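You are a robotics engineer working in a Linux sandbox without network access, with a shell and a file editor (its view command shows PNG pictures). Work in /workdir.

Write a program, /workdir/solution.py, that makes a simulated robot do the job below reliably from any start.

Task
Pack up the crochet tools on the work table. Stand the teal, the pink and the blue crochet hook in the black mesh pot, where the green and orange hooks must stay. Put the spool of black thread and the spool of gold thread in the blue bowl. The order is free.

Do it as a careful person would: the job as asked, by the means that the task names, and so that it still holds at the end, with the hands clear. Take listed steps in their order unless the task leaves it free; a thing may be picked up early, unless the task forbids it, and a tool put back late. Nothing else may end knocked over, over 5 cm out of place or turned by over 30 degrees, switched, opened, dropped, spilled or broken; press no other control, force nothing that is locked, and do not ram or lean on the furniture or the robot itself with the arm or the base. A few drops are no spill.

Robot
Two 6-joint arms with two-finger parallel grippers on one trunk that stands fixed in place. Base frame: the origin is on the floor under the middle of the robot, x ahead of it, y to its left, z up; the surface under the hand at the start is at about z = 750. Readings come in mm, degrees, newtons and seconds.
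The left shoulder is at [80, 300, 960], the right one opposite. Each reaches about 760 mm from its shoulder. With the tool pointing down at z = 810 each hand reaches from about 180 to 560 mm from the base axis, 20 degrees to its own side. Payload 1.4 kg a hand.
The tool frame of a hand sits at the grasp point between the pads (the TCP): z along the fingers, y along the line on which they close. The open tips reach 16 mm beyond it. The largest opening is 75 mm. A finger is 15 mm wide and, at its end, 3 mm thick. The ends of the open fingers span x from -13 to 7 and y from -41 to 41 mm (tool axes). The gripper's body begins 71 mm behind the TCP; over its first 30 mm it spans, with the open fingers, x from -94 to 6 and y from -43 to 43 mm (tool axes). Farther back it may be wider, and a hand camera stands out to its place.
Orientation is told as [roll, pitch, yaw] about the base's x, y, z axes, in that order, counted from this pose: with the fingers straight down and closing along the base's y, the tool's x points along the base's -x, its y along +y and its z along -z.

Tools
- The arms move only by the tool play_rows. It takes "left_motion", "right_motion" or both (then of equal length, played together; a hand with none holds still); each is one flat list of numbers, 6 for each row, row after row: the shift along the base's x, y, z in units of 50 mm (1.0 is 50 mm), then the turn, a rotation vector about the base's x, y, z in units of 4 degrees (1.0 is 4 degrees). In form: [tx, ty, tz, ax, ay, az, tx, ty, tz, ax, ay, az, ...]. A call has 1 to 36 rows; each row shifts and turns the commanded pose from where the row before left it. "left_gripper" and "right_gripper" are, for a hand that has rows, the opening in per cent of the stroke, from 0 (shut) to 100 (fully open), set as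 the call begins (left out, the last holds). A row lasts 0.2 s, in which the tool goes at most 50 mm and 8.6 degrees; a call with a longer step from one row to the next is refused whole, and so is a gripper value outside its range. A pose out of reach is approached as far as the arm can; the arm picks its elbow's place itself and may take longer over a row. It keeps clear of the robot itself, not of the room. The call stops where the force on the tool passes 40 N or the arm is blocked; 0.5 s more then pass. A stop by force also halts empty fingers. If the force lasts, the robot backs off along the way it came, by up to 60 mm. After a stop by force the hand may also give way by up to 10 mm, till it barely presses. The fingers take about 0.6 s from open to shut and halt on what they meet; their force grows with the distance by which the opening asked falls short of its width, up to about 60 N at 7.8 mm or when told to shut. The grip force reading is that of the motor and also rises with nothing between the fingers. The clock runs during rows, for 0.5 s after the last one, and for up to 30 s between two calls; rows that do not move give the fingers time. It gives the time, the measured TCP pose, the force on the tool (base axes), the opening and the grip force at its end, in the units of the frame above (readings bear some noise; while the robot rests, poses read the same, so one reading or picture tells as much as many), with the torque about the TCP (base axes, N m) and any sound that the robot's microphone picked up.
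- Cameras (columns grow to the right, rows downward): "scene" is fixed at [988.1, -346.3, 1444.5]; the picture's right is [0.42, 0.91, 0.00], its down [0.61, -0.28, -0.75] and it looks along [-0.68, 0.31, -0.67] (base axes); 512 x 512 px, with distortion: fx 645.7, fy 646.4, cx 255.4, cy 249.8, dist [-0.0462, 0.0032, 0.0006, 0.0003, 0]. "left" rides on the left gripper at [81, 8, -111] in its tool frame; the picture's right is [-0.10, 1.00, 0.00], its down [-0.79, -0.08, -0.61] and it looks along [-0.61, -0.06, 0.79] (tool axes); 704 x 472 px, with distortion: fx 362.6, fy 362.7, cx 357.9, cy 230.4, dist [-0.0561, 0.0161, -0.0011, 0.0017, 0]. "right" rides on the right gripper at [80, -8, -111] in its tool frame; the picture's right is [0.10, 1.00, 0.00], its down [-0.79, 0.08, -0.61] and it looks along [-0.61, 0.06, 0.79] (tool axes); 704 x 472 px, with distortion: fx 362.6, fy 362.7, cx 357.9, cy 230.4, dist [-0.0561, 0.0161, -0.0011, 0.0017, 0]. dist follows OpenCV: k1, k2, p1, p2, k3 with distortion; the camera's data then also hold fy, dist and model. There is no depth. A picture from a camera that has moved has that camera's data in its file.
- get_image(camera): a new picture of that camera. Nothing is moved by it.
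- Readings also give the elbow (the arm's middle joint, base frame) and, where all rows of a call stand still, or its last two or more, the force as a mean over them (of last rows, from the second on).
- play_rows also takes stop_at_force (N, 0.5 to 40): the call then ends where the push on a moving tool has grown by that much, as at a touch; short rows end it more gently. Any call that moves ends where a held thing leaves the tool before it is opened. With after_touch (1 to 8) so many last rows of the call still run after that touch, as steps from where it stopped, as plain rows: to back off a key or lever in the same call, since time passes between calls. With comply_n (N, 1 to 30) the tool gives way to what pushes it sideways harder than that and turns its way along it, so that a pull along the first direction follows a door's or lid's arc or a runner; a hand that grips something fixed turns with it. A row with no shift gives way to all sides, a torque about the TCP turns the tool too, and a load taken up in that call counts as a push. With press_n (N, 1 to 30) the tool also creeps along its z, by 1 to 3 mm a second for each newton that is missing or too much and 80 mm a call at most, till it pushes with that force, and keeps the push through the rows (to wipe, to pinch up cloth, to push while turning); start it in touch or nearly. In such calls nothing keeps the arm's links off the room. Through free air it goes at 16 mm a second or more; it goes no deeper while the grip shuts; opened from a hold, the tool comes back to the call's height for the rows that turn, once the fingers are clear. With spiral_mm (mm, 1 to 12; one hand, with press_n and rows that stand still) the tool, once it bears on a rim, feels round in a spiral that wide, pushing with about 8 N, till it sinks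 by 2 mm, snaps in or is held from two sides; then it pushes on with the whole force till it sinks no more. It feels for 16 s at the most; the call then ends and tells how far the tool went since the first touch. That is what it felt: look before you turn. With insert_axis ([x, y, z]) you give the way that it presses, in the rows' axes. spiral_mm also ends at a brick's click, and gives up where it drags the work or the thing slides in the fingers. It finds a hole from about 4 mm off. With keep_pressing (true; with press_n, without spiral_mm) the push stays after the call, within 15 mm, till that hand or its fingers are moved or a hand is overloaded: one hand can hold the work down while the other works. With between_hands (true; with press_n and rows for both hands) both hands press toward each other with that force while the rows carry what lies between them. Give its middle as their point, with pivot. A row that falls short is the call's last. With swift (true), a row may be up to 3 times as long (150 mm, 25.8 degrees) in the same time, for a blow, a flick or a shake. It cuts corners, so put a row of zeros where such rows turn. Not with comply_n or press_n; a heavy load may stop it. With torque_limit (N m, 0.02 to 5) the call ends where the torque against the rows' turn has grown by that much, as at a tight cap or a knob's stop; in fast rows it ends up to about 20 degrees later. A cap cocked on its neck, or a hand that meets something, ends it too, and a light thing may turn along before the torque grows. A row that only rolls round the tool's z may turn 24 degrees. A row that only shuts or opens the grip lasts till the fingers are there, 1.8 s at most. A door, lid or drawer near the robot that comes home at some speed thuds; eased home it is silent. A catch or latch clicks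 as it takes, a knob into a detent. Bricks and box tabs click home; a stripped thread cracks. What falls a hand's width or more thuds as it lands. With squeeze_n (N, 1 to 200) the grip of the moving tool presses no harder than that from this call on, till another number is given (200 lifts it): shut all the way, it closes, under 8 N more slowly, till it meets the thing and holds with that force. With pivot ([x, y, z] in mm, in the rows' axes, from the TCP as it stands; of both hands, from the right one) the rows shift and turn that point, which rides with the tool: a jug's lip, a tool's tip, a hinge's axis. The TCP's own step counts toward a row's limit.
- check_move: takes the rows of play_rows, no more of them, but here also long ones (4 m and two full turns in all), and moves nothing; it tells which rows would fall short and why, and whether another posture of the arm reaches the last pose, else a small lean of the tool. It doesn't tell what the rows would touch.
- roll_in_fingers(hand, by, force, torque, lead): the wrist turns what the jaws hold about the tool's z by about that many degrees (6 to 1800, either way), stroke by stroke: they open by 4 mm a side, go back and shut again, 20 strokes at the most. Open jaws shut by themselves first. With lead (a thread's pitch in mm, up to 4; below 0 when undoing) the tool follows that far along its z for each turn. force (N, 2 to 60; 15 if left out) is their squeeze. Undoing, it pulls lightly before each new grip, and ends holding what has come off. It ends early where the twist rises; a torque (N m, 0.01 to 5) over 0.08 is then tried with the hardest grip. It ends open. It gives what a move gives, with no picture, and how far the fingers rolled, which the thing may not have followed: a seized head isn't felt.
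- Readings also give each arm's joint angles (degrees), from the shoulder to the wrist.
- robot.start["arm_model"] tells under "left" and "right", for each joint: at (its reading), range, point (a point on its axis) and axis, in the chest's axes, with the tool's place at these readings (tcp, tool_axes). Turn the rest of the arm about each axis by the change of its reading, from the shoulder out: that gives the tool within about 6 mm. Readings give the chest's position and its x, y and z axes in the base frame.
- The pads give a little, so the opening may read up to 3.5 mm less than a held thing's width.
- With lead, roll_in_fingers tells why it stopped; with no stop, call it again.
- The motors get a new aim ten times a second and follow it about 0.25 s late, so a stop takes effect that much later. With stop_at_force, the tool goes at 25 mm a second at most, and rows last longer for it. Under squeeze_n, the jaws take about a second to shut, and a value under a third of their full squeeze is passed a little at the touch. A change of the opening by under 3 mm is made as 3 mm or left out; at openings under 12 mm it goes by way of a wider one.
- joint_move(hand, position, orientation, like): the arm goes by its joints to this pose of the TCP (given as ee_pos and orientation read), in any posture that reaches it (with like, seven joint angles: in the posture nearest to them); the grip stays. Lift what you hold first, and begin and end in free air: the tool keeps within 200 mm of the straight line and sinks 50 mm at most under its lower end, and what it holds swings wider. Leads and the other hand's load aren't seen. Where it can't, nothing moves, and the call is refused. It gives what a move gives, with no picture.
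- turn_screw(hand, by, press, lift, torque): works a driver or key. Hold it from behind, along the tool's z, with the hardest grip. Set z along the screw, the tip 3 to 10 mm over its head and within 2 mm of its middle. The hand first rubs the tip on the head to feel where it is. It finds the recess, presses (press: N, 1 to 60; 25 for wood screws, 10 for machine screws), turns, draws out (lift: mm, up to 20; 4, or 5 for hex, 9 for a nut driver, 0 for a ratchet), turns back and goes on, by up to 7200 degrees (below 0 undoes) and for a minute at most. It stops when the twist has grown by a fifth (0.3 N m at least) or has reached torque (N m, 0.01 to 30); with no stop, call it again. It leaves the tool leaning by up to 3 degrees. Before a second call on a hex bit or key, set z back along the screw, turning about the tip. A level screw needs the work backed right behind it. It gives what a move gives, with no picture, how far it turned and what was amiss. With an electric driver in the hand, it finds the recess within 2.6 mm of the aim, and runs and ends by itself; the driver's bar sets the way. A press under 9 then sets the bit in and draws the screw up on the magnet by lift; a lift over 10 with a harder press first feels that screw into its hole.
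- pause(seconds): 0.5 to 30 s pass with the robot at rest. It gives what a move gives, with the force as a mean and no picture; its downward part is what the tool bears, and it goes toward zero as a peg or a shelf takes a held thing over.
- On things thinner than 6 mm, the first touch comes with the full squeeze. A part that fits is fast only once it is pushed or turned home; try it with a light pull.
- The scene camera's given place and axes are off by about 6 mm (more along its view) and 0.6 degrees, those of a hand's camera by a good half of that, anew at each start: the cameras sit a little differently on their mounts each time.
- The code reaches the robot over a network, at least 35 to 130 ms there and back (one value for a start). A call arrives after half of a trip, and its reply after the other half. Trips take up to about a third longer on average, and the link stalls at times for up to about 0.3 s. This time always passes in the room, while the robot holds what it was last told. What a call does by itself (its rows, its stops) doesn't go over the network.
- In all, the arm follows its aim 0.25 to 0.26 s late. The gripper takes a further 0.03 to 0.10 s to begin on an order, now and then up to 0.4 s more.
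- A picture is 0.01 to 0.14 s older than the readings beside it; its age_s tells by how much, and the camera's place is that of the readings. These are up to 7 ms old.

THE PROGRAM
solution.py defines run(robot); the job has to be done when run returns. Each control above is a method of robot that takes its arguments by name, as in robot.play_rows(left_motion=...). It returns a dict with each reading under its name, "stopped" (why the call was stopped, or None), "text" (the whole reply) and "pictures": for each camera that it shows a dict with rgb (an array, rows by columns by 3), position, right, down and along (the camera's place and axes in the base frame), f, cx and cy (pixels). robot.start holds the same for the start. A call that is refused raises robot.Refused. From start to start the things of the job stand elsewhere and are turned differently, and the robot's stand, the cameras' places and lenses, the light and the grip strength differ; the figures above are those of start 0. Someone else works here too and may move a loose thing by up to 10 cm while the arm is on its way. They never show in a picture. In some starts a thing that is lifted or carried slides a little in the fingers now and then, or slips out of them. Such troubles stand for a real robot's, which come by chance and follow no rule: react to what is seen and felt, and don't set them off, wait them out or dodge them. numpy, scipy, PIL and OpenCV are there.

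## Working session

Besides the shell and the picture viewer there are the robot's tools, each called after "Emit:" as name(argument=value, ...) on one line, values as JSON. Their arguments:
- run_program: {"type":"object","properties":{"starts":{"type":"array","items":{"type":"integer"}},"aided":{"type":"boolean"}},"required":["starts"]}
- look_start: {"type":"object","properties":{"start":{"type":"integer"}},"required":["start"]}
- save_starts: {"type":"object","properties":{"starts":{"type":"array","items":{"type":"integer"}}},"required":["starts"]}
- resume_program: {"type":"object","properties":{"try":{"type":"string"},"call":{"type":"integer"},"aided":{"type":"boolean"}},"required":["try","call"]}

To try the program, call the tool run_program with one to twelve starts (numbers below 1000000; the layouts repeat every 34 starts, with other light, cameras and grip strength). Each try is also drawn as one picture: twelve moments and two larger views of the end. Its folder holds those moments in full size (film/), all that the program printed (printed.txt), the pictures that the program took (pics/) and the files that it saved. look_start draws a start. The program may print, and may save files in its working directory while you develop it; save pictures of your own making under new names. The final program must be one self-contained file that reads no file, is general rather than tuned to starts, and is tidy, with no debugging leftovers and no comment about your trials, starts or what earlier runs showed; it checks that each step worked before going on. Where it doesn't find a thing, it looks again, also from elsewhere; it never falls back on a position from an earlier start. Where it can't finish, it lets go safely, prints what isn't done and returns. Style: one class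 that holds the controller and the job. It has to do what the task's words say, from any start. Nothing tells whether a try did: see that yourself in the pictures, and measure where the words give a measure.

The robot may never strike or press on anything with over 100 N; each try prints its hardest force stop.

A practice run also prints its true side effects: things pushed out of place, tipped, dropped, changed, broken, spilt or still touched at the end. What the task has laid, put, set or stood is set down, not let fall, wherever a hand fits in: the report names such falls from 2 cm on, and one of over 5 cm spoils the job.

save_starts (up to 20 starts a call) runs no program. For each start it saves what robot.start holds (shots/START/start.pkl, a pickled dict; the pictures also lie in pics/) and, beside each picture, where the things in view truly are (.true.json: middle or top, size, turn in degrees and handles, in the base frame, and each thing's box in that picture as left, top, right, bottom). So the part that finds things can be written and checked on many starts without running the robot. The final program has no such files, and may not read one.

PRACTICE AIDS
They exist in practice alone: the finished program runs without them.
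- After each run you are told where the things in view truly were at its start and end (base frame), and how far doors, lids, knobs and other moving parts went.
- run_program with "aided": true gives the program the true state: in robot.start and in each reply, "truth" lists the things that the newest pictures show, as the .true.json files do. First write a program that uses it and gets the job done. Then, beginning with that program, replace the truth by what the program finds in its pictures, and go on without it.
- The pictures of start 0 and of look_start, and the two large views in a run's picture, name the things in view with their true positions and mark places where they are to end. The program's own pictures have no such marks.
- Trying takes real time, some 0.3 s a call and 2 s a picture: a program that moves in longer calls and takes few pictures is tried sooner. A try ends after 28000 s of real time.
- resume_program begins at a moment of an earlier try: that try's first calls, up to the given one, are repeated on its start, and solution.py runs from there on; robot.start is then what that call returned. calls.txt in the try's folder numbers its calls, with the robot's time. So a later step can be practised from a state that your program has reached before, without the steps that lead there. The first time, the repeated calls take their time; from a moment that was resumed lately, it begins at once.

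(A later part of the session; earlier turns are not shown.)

```bash
cd /workdir; cat src/e_room* src/k_ctl*
```

```text
# ---------------------------------------------------------------- shapes and distances

# Balls (x, y, z, radius) that fill a finger, measured from its pad, and the rest of the left hand.
FINGER_BALLS = np.array([(x, r, z, r) for z, first, last, count, r in [
    (14.5, -4, 5.5, 3, 1.5), (9, -14, 5, 4, 2.2), (1, -21, 4, 4, 3.2), (-9, -29, 2.5, 5, 4.7),
    (-21, -42, 0.5, 5, 6.7), (-35, -62, -2, 5, 9), (-52, -82, -5, 5, 12)] for x in np.linspace(first, last, count)])
HAND_BALLS = np.array([(x, y, -80, 20) for x in (-76, -44, -12) for y in (-32, 0, 32)]
                      + [(-44, 0, -115, 32), (-44, 0, -145, 34), (86, 8, -124, 16)]
                      + [(x, 0, -124, 10) for x in (0, 20, 40, 60)], float)
LINK_BALLS = [(0, 0.5, 45), (0, 1, 50), (1, 0.25, 42), (1, 0.5, 42), (1, 0.75, 42), (1, 1, 42), (2, 1, 50)]
PAD = np.array([(7, 16), (-5, 16), (-13, 11), (-30, -12), (7, -12)], float)

# Radius and height of the middle of each vessel's wall.
BOWL_WALL = np.array([(0, 2), (26, 2), (38, 12), (47, 27), (53, 44)], float)
POT_WALL = np.array([(0, 2.5), (38.5, 2.5), (38.5, 96.5)])
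FIELD_STEP = 4.0


def is_hook(name):
    return name in HOOK_RADIUS


def combinations(*options):
    """Every combination of the options, one array for each."""
    return [np.asarray(values, float)[index.ravel()] for values, index in zip(options, np.indices([len(o) for o in options]))]


def frame(first, second):
    """Right-handed axes: along the first direction, then toward the second."""
    first, second = np.broadcast_arrays(unit(first), second)
    third = unit(np.cross(first, second))
    return np.stack([first, np.cross(third, first), third], -1)


def carry(p, axes, points):
    """Points of the tool frame in the base frame."""
    return p[..., None, :] + points @ np.swapaxes(axes, -1, -2)


def robot_balls(hand, joints, tool, opening):
    gap = np.multiply.outer(np.broadcast_to(opening, joints.shape[:-2]) / 2, [0, 1, 0])[..., None, :]
    parts = [carry(joints[..., 4, :], tool, (FINGER_BALLS[:, :3] + gap) * [1, s, 1]) for s in (1, -1)]
    parts.append(carry(joints[..., 4, :], tool, HAND_BALLS[:, :3] * [1, SIDE[hand], 1]))
    parts += [(1 - t) * joints[..., i:i + 1, :] + t * joints[..., i + 1:i + 2, :] for i, t, _ in LINK_BALLS]
    radii = np.concatenate([FINGER_BALLS[:, 3], FINGER_BALLS[:, 3], HAND_BALLS[:, 3], [r for _, _, r in LINK_BALLS]])
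    return np.concatenate(parts, -2), radii


def thing_balls(name, ends):
    radius, count = (HOOK_RADIUS[name] + 0.5, 20) if is_hook(name) else (SPOOL_RADIUS + 1, 5)
    inset = 0 if is_hook(name) else 0.16
    t = np.linspace(inset, 1 - inset, count)[:, None]
    return (1 - t) * ends[..., :1, :] + t * ends[..., 1:, :], np.full(count, radius)


def segment_distance(points, a, b):
    t = np.clip((points - a) @ (b - a) / ((b - a) @ (b - a)), 0, 1)
    return np.linalg.norm(points - a - t[..., None] * (b - a), axis=-1)


def from_axis(points, centre):
    return np.linalg.norm((points - centre)[..., :2], axis=-1)


def wall_distance(points, centre, wall):
    section = np.stack([from_axis(points, centre), points[..., 2] - TABLE], -1)
    return np.min([segment_distance(section, a, b) for a, b in zip(wall, wall[1:])], 0)


def thing_distance(points, name, ends):
    if is_hook(name):
        return segment_distance(points, *ends) - HOOK_RADIUS[name] - 0.5
    axis, offset = unit(ends[1] - ends[0]), points - ends.mean(0)
    along = offset @ axis
    beyond = np.stack([np.abs(along) - SPOOL_LENGTH / 2, np.linalg.norm(np.cross(offset, axis), axis=-1) - SPOOL_RADIUS])
    return np.linalg.norm(np.maximum(beyond, 0), axis=0) + np.minimum(beyond.max(0), 0)


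def distance_field(heights):
    """Distance to the clutter for every cell of the ground grid, at every FIELD_STEP above the table."""
    levels = np.arange(0, 200, FIELD_STEP, dtype=np.float32)
    field = np.full(heights.shape + levels.shape, 200.0 ** 2, np.float32)
    for top in np.unique(heights[heights > 0]):
        apart = GROUND_STEP * cv2.distanceTransform((heights < top).astype(np.uint8), cv2.DIST_L2, cv2.DIST_MASK_PRECISE)
        np.minimum(field, apart[..., None] ** 2 + np.maximum(levels - np.float32(top), 0) ** 2, out=field)
    return np.sqrt(field)


def on_grid(values, points):
    """A ground map's or the distance field's values at points."""
    index = (points - GROUND[0, 0]) / [GROUND_STEP, GROUND_STEP, FIELD_STEP]
    return ndimage.map_coordinates(values, np.moveaxis(index, -1, 0)[:values.ndim], order=1, mode="nearest")


def pad_overlap(ends):
    """How long a stretch of a thing's axis, given in the tool frame, lies well inside the pads."""
    points = (ends[..., :1, :] + np.linspace(0.02, 0.98, 25)[:, None] * np.diff(ends, axis=-2))[..., ::2]
    inward = unit(np.roll(PAD, -1, 0) - PAD) @ [[0, 1], [-1, 0]]
    inset = ((points[..., None, :] - PAD) * inward).sum(-1).min(-1)
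    return ramp(inset, 0, 5).mean(-1) * np.linalg.norm(ends[..., 1, :] - ends[..., 0, :], axis=-1)


def hook_grips(name, stub, side, lean, depth):
    """A hook's ends in the tool frame, the short one first, and the direction across it toward the fingertips.

    The long end points to the camera's side (1) or away from it (-1), and the fingers lean toward it.
    """
    cosine, sine = np.cos(np.radians(lean)), np.sin(np.radians(lean))
    along, down = np.stack([side * cosine, 0 * sine, sine], -1), np.stack([-side * sine, 0 * sine, cosine], -1)
    corners = np.insert(PAD[:3], 1, 0, axis=1)
    reach = down @ corners.T
    weights = np.exp((reach - reach.max(-1, keepdims=True)) / 2)
    tip = weights @ corners / weights.sum(-1, keepdims=True)
    pinch = tip + down * (reach.max(-1) - (tip * down).sum(-1) - HOOK_RADIUS[name] - depth)[..., None]
    return pinch[..., None, :] + np.stack([-stub, HOOK_LENGTH - stub], -1)[..., None] * along[..., None, :], down


# ---------------------------------------------------------------- the controller and the job

# Viewpoints of the left hand (TCP, heading, pitch, bank); the right hand takes their mirror images.
SURVEY = [((430, 290, 960), -75, 0, 5), ((560, 215, 975), -85, 12, 28), ((540, 120, 985), -35, 31, 0),
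          ((430, 150, 985), -25, 9, 0), ((370, -50, 960), -20, 20, -5), ((400, 60, 950), 10, 0, -15), ((490, 110, 965), 70, 5, -15)]
SURVEY_SHIFTS = [(0, 0, 0), (-25, 20, 10), (-20, -20, -15)]
PARK = ((330, 340, 985), 0, 5, 0)

SPOOLS, LOOSE_HOOKS, POT_HOOKS = ("black", "gold"), ("teal", "pink", "blue"), ("green", "orange")

# Styles of grip on a hook (side and lean, see hook_grips) with their penalties, and the stubs left beyond the fingers.
HOOK_STYLES = {(1, -20): 1.0, (1, 0): 0.0, (1, 12): 0.0, (1, 24): 0.5, (-1, 0): 0.0, (-1, 15): 0.3, (-1, 23): 0.6, (-1, 30): 1.0, (-1, 38): 2.5}
END_STUBS, MIDDLE_STUBS = (15, 20, 11), (70, 50, 30, 15)
SQUEEZE = 25
MOST_TRIES, MOST_SURVEYS = 7, 18


class Setback(Exception):
    """A step did not work out; the job looks again and goes on from what it then sees."""


def kind(name):
    return "hook" if is_hook(name) else "spool"


def cheapest(plans, complaint):
    if not any(plans):
        raise Setback(complaint)
    return min(filter(None, plans), key=lambda plan: plan.cost)


class Packer:
    def __init__(self, robot):
        self.robot = robot
        self.reading = robot.start
        self.calibration = {hand: ARM_MEAN.copy() for hand in SIDE}
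        self.seat = {hand: nominal_seat(hand)[0] for hand in SIDE}
        self.command = {hand: self.read_pose(hand) for hand in SIDE}
        self.lead = {hand: np.zeros(6) for hand in SIDE}
        self.drift = {hand: np.zeros(6) for hand in SIDE}
        self.goal = {hand: self.joints(hand) for hand in SIDE}
        self.way_out = dict.fromkeys(SIDE)
        self.opening = {hand: STROKE for hand in SIDE}
        self.scene_pose = self.cloth = None
        self.heights = self.table = self.field = self.bowl = self.pot = None
        self.own_view = {}
        self.things = {}
        self.tries = dict.fromkeys(SPOOLS + LOOSE_HOOKS, 0)
        self.load = None

    # ------------------------------------------------------------ readings

    def read_pose(self, hand):
        axes = Rotation.from_euler("xyz", self.reading[hand + "_orientation"], degrees=True).as_matrix()
        return np.array(self.reading[hand + "_ee_pos"], float), axes @ FINGERS_DOWN

    def joints(self, hand):
        q = inverse(hand, *self.read_pose(hand))
        coarse = np.delete(self.reading[hand + "_joint angles"], 2)
        return (q if np.abs(q - coarse).max() < 0.3 else coarse) - UNREAD * self.drift[hand]

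    def pose(self, hand):
        """Where the tool truly is."""
        return true_pose(hand, self.joints(hand), self.calibration[hand])

    def width(self, hand):
        return self.reading[hand + "_gripper_width"]

    def solve(self, hand, p, axes):
        return motor_angles(hand, p, axes, self.calibration[hand])

    def skeleton(self, hand, q):
        return true_chain(hand, q, self.calibration[hand])

    # ------------------------------------------------------------ motion

    def play(self, hand, path, **options):
        """Command motor poses one row after another."""
        for first in range(0, len(path), 36):
            rows = []
            for p, axes in path[first:first + 36]:
                last_p, last_axes = self.command[hand]
                rows += [*((p - last_p) / 50), *(to_rotvec(axes @ last_axes.T) / 4)]
                self.command[hand] = p, axes
            try:
                self.reading = self.robot.play_rows(**{hand + "_motion": [float(v) for v in rows]}, **options)
                trouble = self.reading["stopped"] or "out of reach" in self.reading["text"] and "out of reach"
            except self.robot.Refused as refusal:
                trouble = refusal
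            if trouble:
                self.command[hand], self.goal[hand], self.lead[hand] = self.read_pose(hand), self.joints(hand), np.zeros(6)
                raise Setback(f"the {hand} arm's move was cut short ({trouble})")

    def resynchronise(self, hand):
        """Rows are relative, so after a stop the commanded pose is set outright once, in free air."""
        p, axes = forward(hand, self.goal[hand])
        angles = Rotation.from_matrix(axes @ FINGERS_DOWN).as_euler("xyz", degrees=True)
        try:
            self.reading = self.robot.joint_move(hand=hand, position=p.tolist(), orientation=angles.tolist(),
                                                 like=list(self.reading[hand + "_joint angles"]))
        except self.robot.Refused:
            return
        self.command[hand] = p, axes

    def follow(self, hand, angles, speed=35.0, rest=1):
        """Run through closely spaced joint angles at up to speed mm a row, easing in and out.

        Against friction, each motor is told a little more than its angle in the direction in which it
        drifts, and the lead that settle() has found on top of that.
        """
        self.goal[hand], told = angles[-1], [inverse(hand, *self.command[hand])]
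        for before, after in zip(angles, angles[1:]):
            self.drift[hand] = np.clip(self.drift[hand] + 2 * (after - before), -FRICTION, FRICTION)
            told.append(after + self.drift[hand] + self.lead[hand])
        angles = np.vstack([told[0], within_limits(np.array(told[1:]))])
        p, axes = forward(hand, angles)
        steps = np.max([np.linalg.norm(np.diff(p, axis=0), axis=1) / speed,
                        np.linalg.norm(to_rotvec(axes[1:] @ axes[:-1].transpose(0, 2, 1)), axis=1) / 7.5,
                        np.abs(np.diff(angles[:, 2])) / np.clip((angles[1:, 2] - STRAIGHT_ELBOW) / 7, 1, 8)], 0)
        clock = np.concatenate([[0], np.cumsum(steps + 1e-6)])
        count = int(np.ceil(clock[-1])) + 2
        pace = np.minimum(np.minimum(np.arange(1, count + 1), np.arange(count, 0, -1)), 3.0)
        times = np.cumsum(pace) / pace.sum() * clock[-1]
        path = list(zip(*forward(hand, np.column_stack([np.interp(times, clock, q) for q in angles.T]))))
        self.play(hand, path + path[-1:] * rest)

    def goal_pose(self, hand):
        return true_pose(hand, self.goal[hand], self.calibration[hand])

    def glide(self, hand, p, axes, speed=12.0):
        """Move the tool in a straight line."""
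        start, start_axes = self.goal_pose(hand)
        t = np.linspace(0, 1, 25)[:, None]
        line = start + t * (p - start)
        angles = within_limits(self.solve(hand, line, from_rotvec(t * to_rotvec(axes @ start_axes.T)) @ start_axes))
        if np.linalg.norm(true_pose(hand, angles, self.calibration[hand])[0] - line, axis=1).max() > 8:
            raise Setback(f"a straight move is beyond the {hand} arm's reach")
        self.way_out[hand] = self.way_out[hand] or (start, start_axes)
        self.follow(hand, angles, speed)

    def settle(self, hand, tolerance=2.0, tries=3):
        """Lead the joints on till the tool rests at its goal."""
        for _ in range(tries):
            if np.linalg.norm(self.pose(hand)[0] - self.goal_pose(hand)[0]) < tolerance:
                break
            self.lead[hand] = np.clip(self.lead[hand] + 0.85 * (self.goal[hand] - self.joints(hand)), -3, 3)
            self.follow(hand, np.array([self.goal[hand]] * 2), rest=0)

    def travel(self, hand, goal, **options):
        """Move by the joints along the arch that keeps clearest of everything."""
        start = self.goal[hand]
        if np.abs(goal - start).max() < 0.5:
            return
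        t = np.linspace(0, 1, 45)[:, None]
        swing, lift, bend, delay = combinations((0, -20, 20), (0, 5, 10, 18, 30), (0, 20, -20), (0, 0.17))
        detours = np.column_stack([swing, -lift - bend / 2, bend, -bend / 2, 0 * lift, 0 * lift])
        paths = (start + ramp(t, delay[:, None, None], 1 - delay[:, None, None]) * (goal - start)
                 + ramp(np.minimum(t, 1 - t), 0, 0.25) * detours[:, None])
        paths = within_limits(paths)
        efforts = np.abs(detours).sum(1) / 100 + delay / 10
        best = None
        for i in np.argsort(efforts):
            if best and best.cost < efforts[i]:
                break
            room = self.clearance(hand, paths[i], self.width(hand), self.load)
            wanted = np.minimum(np.minimum(room[0] + 120 * t[:, 0], room[-1] + 120 * (1 - t[:, 0])), 35)
            cost = efforts[i] + np.maximum(wanted - room, 0).max() / 8
            if not best or cost < best.cost:
                best = Record(cost=cost, path=paths[i], safe=room.min() > min(room[0] - 3, room[-1] - 3, 6))
        if not best.safe:
            raise Setback(f"no clear way for the {hand} arm")
        self.lead[hand], self.way_out[hand] = np.zeros(6), None
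        self.follow(hand, best.path, **options)

    def visit(self, hand, place):
        """Go to a viewpoint, given for the left hand."""
        (x, y, z), heading, pitch, bank = place
        axes = attitude(heading * SIDE[hand], pitch, bank * SIDE[hand])
        self.travel(hand, self.solve(hand, np.array([x, y * SIDE[hand], z], float), axes), rest=2)

    def park(self):
        for hand in SIDE:
            self.visit(hand, PARK)

    def holds(self, hand):
        return bool(self.load) and self.load.hand == hand

    def set_opening(self, hand, opening, rows=4, **options):
        if opening != self.opening[hand]:
            self.opening[hand] = opening
            self.play(hand, [self.command[hand]] * rows, **{hand + "_gripper": float(100 * opening / STROKE)}, **options)

    # ------------------------------------------------------------ pictures and calibration

    def photograph(self, name):
        view = make_view(name, self.robot.get_image(camera=name)["pictures"][name])
        view.arms = {hand: (self.joints(hand), self.width(hand)) for hand in SIDE}
        if name in SIDE:
            view.q = self.joints(name)
            view.place, view.axes = camera_pose(name, view.q, self.seat[name], self.calibration[name])
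        elif self.scene_pose:
            view.place, view.axes = self.scene_pose
        self.prepare(view, 4 if self.scene_pose else 14)
        return view

    def prepare(self, view, margin):
        view.hidden = robot_mask(view, {hand: (*self.skeleton(hand, q), w) for hand, (q, w) in view.arms.items()}, margin)
        develop(view)

    def survey(self, shift):
        """Pictures of the whole table from the scene camera and from all viewpoints of both hands."""
        self.park()
        views = [self.photograph("scene")]
        for hand in SIDE:
            if not self.holds(hand):
                self.set_opening(hand, STROKE)
            for p, *angles in SURVEY:
                self.visit(hand, (np.add(p, shift), *angles))
                views.append(self.photograph(hand))
                if self.cloth:
                    register(views[-1], self.cloth, (12, 5), (4, 1.5))
            self.visit(hand, PARK)
        return views

    def calibrate(self, views):
        scene, waiting = views[0], views[1:]
        stated = scene.place, scene.axes
        for hand in SIDE:
            self.seat[hand] = seat_from_fingers(hand, [view for view in waiting if view.name == hand])
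        placed, textures = [scene], [cloth_texture(scene)]
        for _ in range(3):
            for view in list(waiting):
                if register(view, blend_textures(textures), (40, 12, 5), (15, 5)):
                    waiting = [other for other in waiting if other is not view]
                    placed.append(view)
                    textures.append(cloth_texture(view))
        for _ in range(2):
            self.calibration = adjust(placed, self.seat, self.calibration, stated)
            for view in waiting:
                view.place, view.axes = camera_pose(view.name, view.q, self.seat[view.name], self.calibration[view.name])
            for view in views:
                self.prepare(view, 4)
        self.scene_pose, self.cloth = (scene.place, scene.axes), blend_textures([cloth_texture(view) for view in placed])
        for hand in SIDE:
            view = next(view for view in views if view.name == hand)
            own = Record(name=hand, rgb=view.rgb, lens=view.lens, dist=view.dist, place=self.seat[hand], axes=nominal_seat(hand)[1])
            own.hidden = robot_mask(own, {hand: (np.zeros((5, 3)), np.eye(3), STROKE)}, 10)
            own.hidden[:14], own.place = 1, np.zeros(3)
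            self.own_view[hand] = own
```

```bash
cd /workdir; cat src/l_plan*
```

```text
    # ------------------------------------------------------------ planning

    def distance(self, points, skip=()):
        """Distance from points to everything that stands on the table, but for the named things."""
        parts = [np.full(points.shape[:-1], 200.0)]
        if self.field is not None:
            parts.append(on_grid(self.field, points))
        if self.bowl is not None and "bowl" not in skip:
            parts.append(wall_distance(points, self.bowl, BOWL_WALL) - 2.5)
        if self.pot is not None and "pot" not in skip:
            parts.append(wall_distance(points, self.pot, POT_WALL) - 1.5)
        parts += [thing_distance(points, name, ends) for name, ends in self.things.items() if name not in skip]
        return np.min(parts, 0)

    def arm_balls(self, hand):
        return robot_balls(hand, *self.skeleton(hand, self.joints(hand)), self.width(hand))

    def clearance(self, hand, q, opening, load=None, skip=()):
        """The least gap between an arm, with the load that it holds, and the room or the other arm."""
        joints, tool = self.skeleton(hand, q)
        balls, radii = robot_balls(hand, joints, tool, opening)
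        allowance = np.where(radii < 8, 12.0, 0)
        if load and load.hand == hand:
            held, held_radii = thing_balls(load.name, carry(joints[..., 4, :], tool, load.ends))
            balls, radii = np.concatenate([balls, held], -2), np.append(radii, held_radii)
            allowance = np.append(allowance, np.full(len(held_radii), 12.0))
        room = (np.minimum(self.distance(balls, skip), balls[..., 2] - TABLE + allowance) - radii).min(-1)
        others, other_radii = self.arm_balls(OTHER[hand])
        coarse = (radii > 11) | (np.arange(len(radii)) % 6 == 0)
        for centre, radius in zip(others[other_radii > 6][::-1][:40], other_radii[other_radii > 6][::-1]):
            room = np.minimum(room, (np.linalg.norm(balls[..., coarse, :] - centre, axis=-1) - radii[coarse]).min(-1) - radius - 25)
        return room

    def rate(self, hand, p, axes, penalty, stages, skip=(), keep=1):
        """Costs of tool poses: their penalty plus their closeness to obstacles and to joint limits.

        Each stage is an offset from the pose and an opening with which the hand has to be clear there.
        Poses that cannot be among the keep cheapest are left at infinity, like those that are not possible.
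        """
        stages = [(np.broadcast_to(offset, p.shape), np.broadcast_to(opening, len(p))) for offset, opening in stages]
        costs = np.full(len(p), np.inf)
        rows = np.flatnonzero(penalty < 40)
        rows = rows[joint_margin(self.solve(hand, p[rows], axes[rows])) > 0]
        angles = np.array([self.solve(hand, p[rows] + offset[rows], axes[rows]) for offset, _ in stages])
        margin = joint_margin(angles).min(0)
        bound = penalty[rows] + 5 * np.exp(-np.maximum(margin, 0) / 6)
        order = [i for i in np.argsort(bound) if margin[i] > 1.5][:6000]
        for first in range(0, len(order), 250):
            batch = order[first:first + 250]
            if (costs < bound[batch[0]]).sum() >= keep:
                break
            room = np.min([self.clearance(hand, q[batch], opening[rows[batch]], skip=skip)
                           for q, (_, opening) in zip(angles, stages)], 0)
            costs[rows[batch]] = np.where(room > -2, bound[batch] + 12 * np.exp(-np.maximum(room, -2) / 5), np.inf)
        return costs

    def choose(self, hand, p, axes, penalty, stages, skip=(), **details):
        """The cheapest of the poses, with its row of each of the details; None if none is possible."""
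        costs = self.rate(hand, p, axes, penalty, stages, skip)
        if not np.isfinite(costs).any():
            return None
        i = costs.argmin()
        return Record(hand=hand, p=p[i], axes=axes[i], cost=costs[i], **{key: values[i] for key, values in details.items()})

    def plan_view(self, hand, points, penalty):
        """A viewpoint that shows the points past both arms; penalty rates the lines of sight."""
        heading, pitch, bank, distance, aim = combinations(
            range(-120, 121, 15), range(-10, 61, 10), (-30, -15, 0, 15, 30), (200, 260, 330, 400), (0.3, 0.55))
        axes = attitude(heading, pitch, bank)
        sight = unit(axes[:, :, 2] - aim[:, None] * axes[:, :, 0])
        cameras = points.mean(0) - sight * distance[:, None]
        p = cameras - axes @ self.seat[hand]
        keep = (joint_margin(inverse(hand, p, axes)) > 0) & (p[:, 2] > TABLE + 90)
        p, axes, sight, cameras, distance = p[keep], axes[keep], sight[keep], cameras[keep], distance[keep]
        own = self.own_view[hand]
        shown = seen_at(own, project(own, (points - cameras[:, None]) @ axes))
        lines = points - cameras[:, None]
        for centre, radius in zip(*self.arm_balls(OTHER[hand])):
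            if radius > 6:
                t = np.clip(((centre - cameras)[:, None] * lines).sum(-1) / (lines ** 2).sum(-1), 0, 1)
                shown &= np.linalg.norm(cameras[:, None] + t[..., None] * lines - centre, axis=-1) > radius + 6
        penalty = penalty(sight) + distance / 150 + 12 * (1 - shown.mean(1)) + 4 * ramp(p[:, 2], TABLE + 170, TABLE + 90)
        return self.choose(hand, p, axes, penalty, [(0, STROKE), (-20 * UP, STROKE)])

    def plan_spool_pick(self, hand, name):
        ends = self.things[name]
        axis, middle = unit(ends[1] - ends[0]), ends.mean(0)
        bearing = np.degrees(np.arctan2(*(middle - foot(hand))[1::-1]))
        upright = abs(axis[2]) > 0.7
        pinches = [(-9, -8), (-12, 0), (-10, 6), (-5, 5), (-5, 9), (-5, 12), (0, 9), (-1, 12)] if upright else [(-2, 8), (0, 11)]
        heading, pitch, roll, pinch, opening = combinations(
            bearing + np.array([0, 4, -4, 8, -8, 13, -13, 20, -20, 30, -30, 45, -45, 60, -60, 75, -75, 90, -90]),
            (0, 15, 30, 40, 47, 53, 57, 61, 64, 67, 70, 73), (0, 8, -8, 16, -16, 24, -24, 32, -32), pinches, (46, 34))
        axes = attitude(heading, pitch, 0 * pitch, roll)
        point = ends[ends[:, 2].argmax()] if upright else middle
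        p = point - np.einsum("nij,nj->ni", axes, np.insert(pinch, 1, 0, axis=1))
        grip = (ends - p[:, None]) @ axes
        skew = np.degrees(np.arcsin(np.abs(axes[:, :, 1] @ axis)))
        penalty = 12 * np.exp(-pad_overlap(grip) / 4.5) + skew / 4 + np.abs(pitch - 35) / 40 + np.abs(heading - bearing) / 90 + (46 - opening) / 20
        return self.choose(hand, p, axes, penalty, [(0, opening), (0, 22), (30 * UP, opening), (65 * UP, 22)], [name],
                           opening=opening, grip=grip, on_table=np.zeros(len(p), bool))

    def plan_spool_drop(self, hand, name, grip, held_axes):
        """Where to set a spool down in the bowl, if it can be done as it was picked up, upright or lying."""
        spots = np.vstack([np.zeros((1, 3)), ring(9, 6), ring(14, 12), ring(19, 12), ring(25, 12)])
        bearing = np.degrees(np.arctan2(*(self.bowl - foot(hand))[1::-1]))
        spot, heading, pitch = combinations(spots, bearing + np.arange(-90, 91, 15), range(0, 76, 3))
        axes = attitude(heading, pitch)
        axis = unit(grip[1] - grip[0])
        rims = (grip[:, None] + ring(SPOOL_RADIUS, 8) @ frame(axis, [0, 1, 0])[:, [1, 2, 0]].T).reshape(-1, 3)
        p = self.bowl + spot - axes @ grip.mean(0)
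        points = carry(p, axes, rims)
        floor = TABLE + 2.5 + np.interp(from_axis(points, self.bowl), *BOWL_WALL.T)
        p = p + UP * ((floor - points[..., 2]).max(1) + 1)[:, None]
        ends = carry(p, axes, grip)
        tilt = np.abs(np.degrees(np.arccos(np.clip(np.abs(axes[:, 2] @ axis), 0, 1)) - np.arccos(min(abs(held_axes[2] @ axis), 1))))
        balls, radii = thing_balls(name, ends)
        gap = np.min([(self.distance(balls + UP * lift, [name, "bowl"]) - radii).min(1) for lift in (0, 30)], 0)
        waiting = sum(not self.is_packed(other) for other in SPOOLS if other != name)
        penalty = (tilt / 3 + np.abs(from_axis(spot, 0) - 13 * waiting) / 6 + 12 * np.exp(-np.maximum(gap, -20) / 3)
                   + np.abs(heading - bearing) / 90)
        return self.choose(hand, p, axes, penalty, [(0, 22), (0, 36), (35 * UP, 36), (70 * UP, 22)], [name],
                           ends=ends, on_table=np.zeros(len(p), bool))

    def plan_hook_pick(self, hand, name, styles, stubs, askew=False):
        """A grip on a hook; styles maps a side and lean of the fingers (see hook_grips) to its penalty."""
        ends, radius = self.things[name], HOOK_RADIUS[name]
        flat = ends[:, 2].max() < TABLE + 8
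        jaws = [(28, 0), (19, 0), (13, 0)] + [(opening, s * (opening / 2 - radius - gap)) for opening, gap in ((19, 4), (13, 2)) for s in (1, -1)]
        end, stub, style, jaw, depth, spin, skew = combinations(
            (0, 1), stubs, [(*style, cost) for style, cost in styles.items()], jaws if flat else jaws[:2], (0,) if flat else (1, 6),
            ((0, 8, -8, 16, -16) if askew else (0,)) if flat else range(-45, 46, 15), (0, 15, -15, 30, -30) if askew else (0,))
        grip, down = hook_grips(name, stub, style[:, 0], style[:, 1], depth)
        along = unit(ends[1] - ends[0]) * (1 - 2 * end[:, None])
        pinch = ends[end.astype(int)] + stub[:, None] * along
        axes = turn(2, skew) @ frame(along, -UP) @ turn(0, spin) @ np.swapaxes(frame(grip[:, 1] - grip[:, 0], down), 1, 2)
        p = pinch - np.einsum("nij,nj->ni", axes, grip[:, 0] + stub[:, None] * unit(grip[:, 1] - grip[:, 0])) + jaw[:, 1:] * axes[:, :, 1]
        tips = carry(p, axes, np.insert(PAD[:3], 1, 0, axis=1))[..., 2].min(1)
        p = p + UP * np.maximum(TABLE - tips, 0)[:, None]
        penalty = (style[:, 2] + np.abs(stub - stubs[0]) / (0.8 * stubs[0]) + (28 - jaw[:, 0]) / 8 + np.abs(jaw[:, 1]) / 2
                   + np.abs(spin) / (3 if flat else 15) + np.abs(skew) / 4 + (depth == 1))
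        opening = jaw[:, 0]
        return self.choose(hand, p, axes, penalty, [(0, opening), (0, opening / 2 + radius), (0, 2 * radius), (30 * UP, opening), (70 * UP, STROKE)],
                           [name], opening=opening, grip=grip, down=down, style=style, on_table=tips < TABLE + 1)

    def plan_insertion(self, name, grip):
        """The freest way for the right hand to stand a hook on the floor of the pot."""
        disc = np.vstack([np.zeros((1, 3)), ring(10, 6), ring(18, 12), ring(25, 16), ring(30, 20)]) + self.pot
        tip, mouth = combinations(disc + UP * (POT_FLOOR + 3 - POT_RIM), disc)
        up = unit(mouth - tip)
        line = tip[:, None] + np.arange(0, 160, 5.0)[:, None] * up[:, None]
        wall = np.where(line[..., 2] < POT_RIM + 8, POT_RADIUS - 3 - from_axis(line, self.pot), 50)
        gap = np.minimum(self.distance(line, [name, "pot"]), wall + 1).min(1) - HOOK_RADIUS[name]
        lean = np.degrees(np.arccos(up[:, 2]))
        line_cost = 12 * np.exp(-np.maximum(gap, -20) / 4) + np.abs(lean - 15) / 15
        index, spin = combinations(np.argsort(line_cost)[:300], range(0, 360, 15))
        index = index.astype(int)
        axes = frame(-up[index], [1.0, 0, 0]) @ turn(0, spin) @ frame(grip[1] - grip[0], [0, 1.0, 0]).T
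        p, up = tip[index] - axes @ grip[1], up[index]
        retreat = 45 * unit(0.5 * UP - axes[:, :, 2])
        toward_hand = -(unit(axes[:, :2, 2]) * up[:, :2]).sum(1)
        stages = [(0, 24), (retreat / 2, 24), (retreat, 24)] + [(up * rise, 5) for rise in (25, 55, 135)]
        return self.choose("right", p, axes, line_cost[index] + 8 * np.maximum(toward_hand + 0.1, 0), stages, [name],
                           up=up, retreat=retreat, gap=gap[index])

    def insertion_styles(self, name):
        """The styles of grip from which the right hand can stand a hook in the pot, with their costs."""
        plans = {style: self.plan_insertion(name, hook_grips(name, np.array(float(END_STUBS[0])), *np.array(style, float), 0)[0])
                 for style in HOOK_STYLES}
        return {style: HOOK_STYLES[style] + plan.cost for style, plan in plans.items() if plan}

    def free_spots(self, name, styles):
        """Places on the bare table for a hook, with the cost of the right hand's grip on it there."""
        x, y, angle = combinations(np.arange(330, 640, 15), np.arange(-330, 200, 15), range(0, 180, 15))
        along = turn(2, angle)[:, :, 0]
        ends = np.column_stack([x, y, 0 * x + TABLE + HOOK_RADIUS[name]])[:, None] + np.array([[-0.5], [0.5]]) * HOOK_LENGTH * along[:, None]
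        points = thing_balls(name, ends)[0][:, [0, 2, 4, 6, 8, 10, 12, 14, 16, 19]]
        room = np.minimum(self.distance(points, [name]), on_grid(GROUND_STEP * ndimage.distance_transform_edt(self.table), points) - 10).min(1)
        ends, crowding = ends[room > 12], 20 * np.exp(-room[room > 12] / 10)
        ends, crowding = np.vstack([ends, ends[:, ::-1]]), np.tile(crowding, 2)
        costs = np.full(len(ends), np.inf)
        for style, cost in styles.items():
            grip, down = hook_grips(name, np.array(float(END_STUBS[0])), *np.array(style, float), 0)
            axes = frame(ends[:, 1] - ends[:, 0], -UP) @ frame(grip[1] - grip[0], down).T
            costs = np.minimum(costs, self.rate("right", ends[:, 0] - axes @ grip[0], axes, crowding + cost,
                                                [(0, 28), (70 * UP, STROKE)], [name], keep=700))
        return ends[np.isfinite(costs)], costs[np.isfinite(costs)]

    def plan_lay(self, hand, name, grip, down, spots):
        """Where a hand can lay its hook down on one of the free spots."""
        if not len(spots[0]):
            return None
        ends, costs = np.vstack([spots[0], spots[0][:, ::-1]]), np.tile(spots[1], 2)
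        axes = frame(ends[:, 1] - ends[:, 0], -UP) @ frame(grip[1] - grip[0], down).T
        p = ends[:, 0] - axes @ grip[0]
        p = p + UP * np.maximum(TABLE - carry(p, axes, np.insert(PAD[:3], 1, 0, axis=1))[..., 2].min(1), 0)[:, None]
        return self.choose(hand, p, axes, costs, [(0, 20), (70 * UP, 20)], [name],
                           ends=ends, opening=np.full(len(p), 20), on_table=np.ones(len(p), bool))

    def plan_relay(self, name, spots):
        """A grip with which a hand can move a hook to one of the free spots."""
        plans = []
        for hand in SIDE:
            for style, penalty in HOOK_STYLES.items():
                plan = self.plan_hook_pick(hand, name, {style: penalty}, MIDDLE_STUBS, askew=True)
                lay = plan and self.plan_lay(hand, name, plan.grip, plan.down, spots)
                if lay:
                    plan.cost += lay.cost
                    plans.append(plan)
        return min(plans, key=lambda plan: plan.cost, default=None)
```

```bash
cd /workdir; cat src/m_job*
```

```text
    # ------------------------------------------------------------ what stands where

    def is_packed(self, name):
        ends = self.things.get(name)
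        if ends is None:
            return False
        if not is_hook(name):
            return from_axis(ends.mean(0), self.bowl) < BOWL_RADIUS - 12 and ends[:, 2].mean() < BOWL_RIM + 5
        low, high = ends[np.argsort(ends[:, 2])]
        if high[2] < POT_RIM or low[2] > TABLE + 35:
            return False
        return from_axis(np.array([low, meet_plane(low, high - low, self.pot)]), self.pot).max() < POT_RADIUS + 6

    def over_table(self, points):
        within = (np.abs(points - GROUND.mean((0, 1)))[..., :2] < [320, 495]).all(-1)
        return within & (points[..., 2] > TABLE - 2) & (points[..., 2] < TABLE + 160)

    def around_pot(self, points):
        return (from_axis(points, self.pot) < POT_RADIUS + 25) & self.over_table(points)

    def hook_on_table(self, views, name):
        hook = find_hook(views, name, self.over_table, (UP * (TABLE + HOOK_RADIUS[name]), UP))
        return hook if hook and hook.share > 0.2 and hook.score > 0.45 * hook.share else None

    def spool_in_bowl(self, views, name):
        cells = GROUND[from_axis(GROUND, self.bowl) < BOWL_RADIUS - 12]
        cells = cells + UP * (2.5 + np.interp(from_axis(cells, self.bowl), *BOWL_WALL.T))[:, None]
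        standing = find_spool(views, name, cells[from_axis(cells, self.bowl) < 28], False)
        return best_of([standing, find_spool(views, name, cells, True)], 0.2)

    def identify(self, views, name):
        """A thing's ends wherever the views show it best; None if they do not show it."""
        if is_hook(name):
            found = best_of([find_hook(views, name, self.around_pot)], 0.1 if name in POT_HOOKS else 0.3)
            if name in LOOSE_HOOKS:
                found = best_of([found, self.hook_on_table(views, name)], 0.3)
                if not found or found.score < 0.55:
                    found = best_of([found, find_hook(views, name, self.over_table)], 0.25)
        else:
            cells = GROUND[from_axis(GROUND, self.bowl) > BOWL_RADIUS]
            found = best_of([find_spool(views, name, cells, False), self.spool_in_bowl(views, name)], 0.2)
            if not found or found.score < 0.3:
                found = best_of([found, find_spool(views, name, cells[::2], True)], 0.2)
        return found and found.ends

    def take_stock(self, views):
        """Find the vessels and all things in a survey, and map the rest of the clutter."""
        bowl, pot = find_bowl(views), find_pot(views)
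        if bowl.score < 0.25 or pot.score < 0.15:
            raise Setback("the bowl or the pot is not in sight")
        self.bowl, self.pot = bowl.centre, pot.centre
        loose = [name for name in SPOOLS + LOOSE_HOOKS + POT_HOOKS if not self.load or name != self.load.name]
        found = {name: self.identify(views, name) for name in loose}
        self.things = {name: ends for name, ends in found.items() if ends is not None}
        shapes = [np.vstack([self.bowl + ring(r, 24) - UP * drop for r, drop in ((58, 0), (54, 25), (36, 46))]),
                  np.vstack([self.pot + ring(43, 24) - UP * drop for drop in (0, 98)])]
        for name, ends in self.things.items():
            radius = HOOK_RADIUS.get(name, SPOOL_RADIUS) + 3
            shapes.append((ends[:, None] + ring(radius, 12) @ frame(ends[1] - ends[0], [0.01, 0, 1])[:, [1, 2, 0]].T).reshape(-1, 3))
        self.heights, self.table = measure_ground(views, shapes)
        self.heights[(from_axis(GROUND, self.bowl) < BOWL_RADIUS - 5) | (from_axis(GROUND, self.pot) < POT_RADIUS)] = 0
        for name, ends in self.things.items():
            self.heights[(thing_distance(GROUND, name, ends) < 6) & (self.heights < 8)] = 0
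        self.field = distance_field(self.heights)

    def look_from(self, hand, points, penalty):
        plan = cheapest([self.plan_view(hand, points, penalty)], f"the {hand} camera finds no viewpoint")
        self.travel(hand, self.solve(hand, plan.p, plan.axes), rest=2)
        self.set_opening(hand, STROKE)
        return self.photograph(hand)

    def check_vessel(self, views, name):
        """See that a vessel stands where it is thought to, and align each view that shows it well with it."""
        find, centre = (find_pot, self.pot) if name == "pot" else (find_bowl, self.bowl)
        shifts = [centre - found.centre if found.score > 0.15 else np.full(3, np.inf) for found in (find([view]) for view in views)]
        agreeing = [(view, shift) for view, shift in zip(views, shifts) if np.linalg.norm(shift) < 9]
        if not agreeing:
            raise Setback(f"the {name} is not where it was")
        for view, shift in agreeing:
            view.place = view.place + shift

    def inspect_bowl(self, hand):
        """Find the spools in the bowl anew."""
        self.visit(OTHER[hand], PARK)
        view = self.look_from(hand, self.bowl + ring(BOWL_RADIUS, 8), lambda sight: 8 * np.abs(sight[:, 2] + 0.85))
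        views = [view, self.photograph("scene")]
        self.check_vessel(views, "bowl")
        for name in SPOOLS:
            if self.is_packed(name) or name not in self.things:
                self.note(name, self.spool_in_bowl(views, name))

    def inspect_pot(self):
        """Find the hooks in the pot anew."""
        points = np.vstack([self.pot + ring(POT_RADIUS, 6), self.pot + 40 * UP, self.pot - 90 * UP])
        views = [self.look_from("right", points, lambda sight: 10 * (1 + sight[:, 2]))]
        first = unit(self.pot - views[0].place)
        views += [self.look_from("left", points, lambda sight: 6 * np.abs(sight @ first - 0.6)), self.photograph("scene")]
        self.check_vessel(views, "pot")
        for name in HOOK_RADIUS:
            if self.is_packed(name) or name not in self.things:
                self.note(name, best_of([find_hook(views, name, self.around_pot)], 0.15))

    def note(self, name, match):
        self.things.pop(name, None)
        if match:
            self.things[name] = match.ends

    # ------------------------------------------------------------ picking up and letting go

    def hover(self, name, plan):
        hand = plan.hand
        self.travel(hand, self.solve(hand, plan.p + UP * (70 if is_hook(name) else 35), plan.axes))
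        self.settle(hand, 3.0, 2)

    def look_again(self, view, name):
        """Correct a thing's place from one close view."""
        expected = self.things[name]
        if not is_hook(name):
            match = best_of([aim_at_spool(view, name, expected)], 0.2)
        elif expected[:, 2].max() > TABLE + 8:
            match = best_of([aim_at_hook(view, name, expected)], 0.15)
        else:
            match = self.hook_on_table([view], name)
        if not match:
            raise Setback(f"the {name} {kind(name)} is not where it was")
        self.things[name] = match.ends
        for other in LOOSE_HOOKS:
            if other != name and other in self.things and self.things[other][:, 2].max() < TABLE + 8:
                hook = self.hook_on_table([view], other)
                if hook and hook.share > 0.4:
                    self.things[other] = hook.ends

    def approach(self, name, plan, replan):
        """Hover over a thing and look at it; the plan as corrected by that, or None if it has to be made anew."""
        hand, expected = plan.hand, self.things[name]
        self.set_opening(hand, STROKE if is_hook(name) else 60)
        self.hover(name, plan)
        self.look_again(self.photograph(hand), name)
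        if np.linalg.norm(self.things[name].mean(0) - expected.mean(0)) > 15:
            return None
        better = replan()
        if better and (np.linalg.norm(better.p - plan.p) > 15 or np.linalg.norm(to_rotvec(better.axes @ plan.axes.T)) > 10):
            self.hover(name, better)
        return better

    def lower(self, plan):
        """Come down on a pose from above; on the table, till the fingertips rest on the cloth."""
        hand, p, axes = plan.hand, plan.p, plan.axes
        self.glide(hand, p + 12 * UP, axes)
        self.settle(hand, 2.0, 2)
        if not plan.on_table:
            self.glide(hand, p, axes, 6.0)
            self.settle(hand, 2.0, 2)
            return
        for depth in (2, 5, 8, 11):
            before = self.pose(hand)[0][2]
            self.glide(hand, p - depth * UP, axes, 6.0)
            height = self.pose(hand)[0][2]
            if height > before - 1.2 and height < p[2] + 1:
                break

    def check_grip(self):
        if self.width(self.load.hand) < self.load.least:
            raise Setback(f"the {self.load.name} {kind(self.load.name)} is not between the fingers")

    def grasp(self, name, plan, spots=None):
        """Take a thing and lift it; with spots, it is only to be laid down again on one of them."""
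        hand = plan.hand
        self.set_opening(hand, plan.opening)
        self.lower(plan)
        self.load = Record(hand=hand, name=name, ends=plan.grip, plan=plan, spots=spots, tries=0, least=0.7 if is_hook(name) else 10)
        del self.things[name]
        self.set_opening(hand, 0, 7, squeeze_n=SQUEEZE)
        self.check_grip()
        self.lead[hand] = np.zeros(6)
        self.glide(hand, plan.p + 70 * UP, plan.axes)
        self.check_grip()

    def release(self, opening, retreat):
        hand, name = self.load.hand, self.load.name
        self.things[name] = carry(*self.pose(hand), self.load.ends)
        self.load = None
        self.set_opening(hand, opening, 5)
        p, axes = self.goal_pose(hand)
        self.glide(hand, p + retreat, axes, 8.0)

    def put_down(self, plan):
        """Set the load down on the table."""
        self.travel(plan.hand, self.solve(plan.hand, plan.p + 70 * UP, plan.axes))
        self.check_grip()
        self.lower(plan)
        self.release(plan.opening, 75 * UP)

    # ------------------------------------------------------------ spools

    def take_spool(self, name):
        plans = [self.plan_spool_pick(hand, name) for hand in SIDE]
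        for plan in filter(None, plans):
            drop = self.plan_spool_drop(plan.hand, name, plan.grip, plan.axes)
            plan.cost += drop.cost / 2 if drop else 30
        plan = cheapest(plans, f"no hand can take the {name} spool")
        better = self.approach(name, plan, lambda: self.plan_spool_pick(plan.hand, name))
        if better:
            self.grasp(name, better)

    def place_spool(self):
        hand, name = self.load.hand, self.load.name
        drop = cheapest([self.plan_spool_drop(hand, name, self.load.ends, self.load.plan.axes)], f"no way into the bowl for the {name} spool")
        self.travel(hand, self.solve(hand, drop.p + 70 * UP, drop.axes))
        self.check_grip()
        self.check_vessel([self.photograph(hand), self.photograph("scene")], "bowl")
        self.lower(drop)
        self.check_grip()
        self.release(36, 70 * UP)
        self.inspect_bowl(hand)
        if not self.is_packed(name):
            raise Setback(f"the {name} spool is not seen in the bowl")

    # ------------------------------------------------------------ hooks

    def take_hook(self, name):
        """Take a hook by its end with the right hand, or else take it so as to lay it where that can be done."""
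        styles = self.insertion_styles(name)
        if not styles:
            raise Setback(f"no way into the pot for the {name} hook")
        plan, spots = self.plan_hook_pick("right", name, styles, END_STUBS), None
        if not plan or plan.cost > min(styles.values()) + 7:
            free = self.free_spots(name, styles)
            relay = self.plan_relay(name, free)
            if relay and (not plan or relay.cost + 3 < plan.cost):
                plan, spots = relay, free
        plan = cheapest([plan], f"no hand can take the {name} hook")
        better = self.approach(name, plan, lambda: self.plan_hook_pick(
            plan.hand, name, {tuple(plan.style[:2]): 0}, MIDDLE_STUBS if spots else END_STUBS, askew=bool(spots)))
        if better:
            self.grasp(name, better, spots)

    def measure_grip(self, view):
        """Find how the hook sits between the fingers; gives how far its tip is from where it was thought to be."""
        name, (p, axes) = self.load.name, self.pose("right")
        self.check_vessel([view], "pot")
        hook = find_hook([view], name, lambda points: np.linalg.norm(points - p, axis=-1) < 160, (p, axes[:, 1]))
        if not hook or hook.share < 0.3 or hook.score < 0.25 * hook.share:
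            raise Setback(f"the {name} hook is not seen in the hand")
        grip = (hook.ends - p) @ axes
        before, self.load.ends = self.load.ends, grip[np.argsort(np.linalg.norm(grip, axis=1))]
        return self.load.ends[1] - before[1]

    def stand_hook(self):
        """Hold the hook over the pot, measure with the left camera how it sits in the fingers, and lower it."""
        name = self.load.name
        for _ in range(4):
            plan = cheapest([self.plan_insertion(name, self.load.ends)], f"no way into the pot for the {name} hook")
            self.travel("right", self.solve("right", plan.p + 135 * plan.up, plan.axes))
            self.settle("right", 2.0)
            self.check_grip()
            p, axes = self.pose("right")
            ends, normal = carry(p, axes, self.load.ends), axes[:, 1]
            points = np.vstack([np.linspace(ends[0] * 0.7 + ends[1] * 0.3, ends[1] - 15 * plan.up, 6), self.pot + ring(POT_RADIUS, 4)])
            error = self.measure_grip(self.look_from(
                "left", points, lambda sight: 8 * (1 - np.abs(sight @ normal)) ** 2 + 6 * np.maximum(sight[:, 2] + 0.45, 0)))
            if np.linalg.norm(error) > 8:
                continue
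            p = plan.p - axes @ error
            for rise in (108, 75):
                self.glide("right", p + rise * plan.up, plan.axes)
                self.settle("right", 2.0, 2)
            error = self.measure_grip(self.photograph("left"))
            if np.linalg.norm(np.cross(axes @ error, plan.up)) < 8:
                break
            self.glide("right", p + 145 * plan.up, plan.axes)
        else:
            raise Setback(f"the {name} hook keeps moving in the fingers")
        self.glide("right", p + 12 * plan.up, plan.axes)
        self.settle("right", 2.0, 2)
        self.glide("right", p, plan.axes, 6.0)
        self.check_grip()
        self.release(24, plan.retreat)
        self.inspect_pot()
        if not self.is_packed(name):
            raise Setback(f"the {name} hook is not seen standing in the pot")

    # ------------------------------------------------------------ the job

    def deliver(self):
        """Bring the load to where it belongs; after several failures, back to the table."""
        load = self.load
        load.tries += 1
        self.check_grip()
        if load.spots:
            self.put_down(self.plan_lay(load.hand, load.name, load.plan.grip, load.plan.down, load.spots) or load.plan)
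        elif load.tries > 3:
            self.put_down(load.plan)
        elif is_hook(load.name):
            self.stand_hook()
        else:
            self.place_spool()

    def pending(self):
        return [name for name in self.tries if not self.is_packed(name) and self.tries[name] < MOST_TRIES]

    def pack(self):
        """Pack all that is in sight, then check the bowl and the pot."""
        while True:
            if self.load:
                self.deliver()
            self.park()
            names = [name for name in self.pending() if name in self.things]
            if not names:
                break
            name = min(names, key=lambda name: self.tries[name] // 2)
            self.tries[name] += 1
            (self.take_hook if is_hook(name) else self.take_spool)(name)
        self.inspect_bowl("right")
        self.inspect_pot()
        for name in self.pending():
            self.tries[name] += 2
        if self.pending():
            raise Setback("not seen in its place: " + ", ".join(f"the {name} {kind(name)}" for name in self.pending()))

    def recover(self):
        """Bring both hands clear, keeping hold of what is still held."""
        if self.load:
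            hand = self.load.hand
            self.play(hand, [self.command[hand]] * 5)
            if self.width(hand) < self.load.least:
                opening, self.load = self.load.plan.opening, None
                self.set_opening(hand, opening)
        for hand in SIDE:
            p, axes = self.goal_pose(hand)
            lowest = carry(p, axes, self.load.ends)[:, 2].min() if self.holds(hand) else p[2]
            if lowest < POT_RIM + 20:
                self.lead[hand] = np.zeros(6)
                self.glide(hand, p + UP * min(POT_RIM + 35 - lowest, 130 if self.holds(hand) else 70), axes)
            self.visit(hand, PARK)
            self.resynchronise(hand)

    def work(self):
        """Survey and pack till all is done; after a setback, start over from what a new survey shows."""
        for attempt in range(MOST_SURVEYS):
            try:
                if attempt:
                    self.recover()
                views = self.survey(SURVEY_SHIFTS[attempt % len(SURVEY_SHIFTS)])
                if not self.own_view:
                    self.calibrate(views)
                self.take_stock(views)
                self.pack()
                break
            except Setback as setback:
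                print(f"Looking again, because {setback}.")
        self.finish()

    def finish(self):
        try:
            if self.load:
                self.recover()
            if self.load:
                self.put_down(self.load.plan)
            self.park()
        except Setback as setback:
            print(f"The hands could not be brought clear: {setback}.")
        left = [f"the {name} {kind(name)}" for name in SPOOLS + LOOSE_HOOKS + POT_HOOKS if not self.is_packed(name)]
        print(f"Not done, or not seen in its place: {', '.join(left)}." if left else "All is packed.")
```

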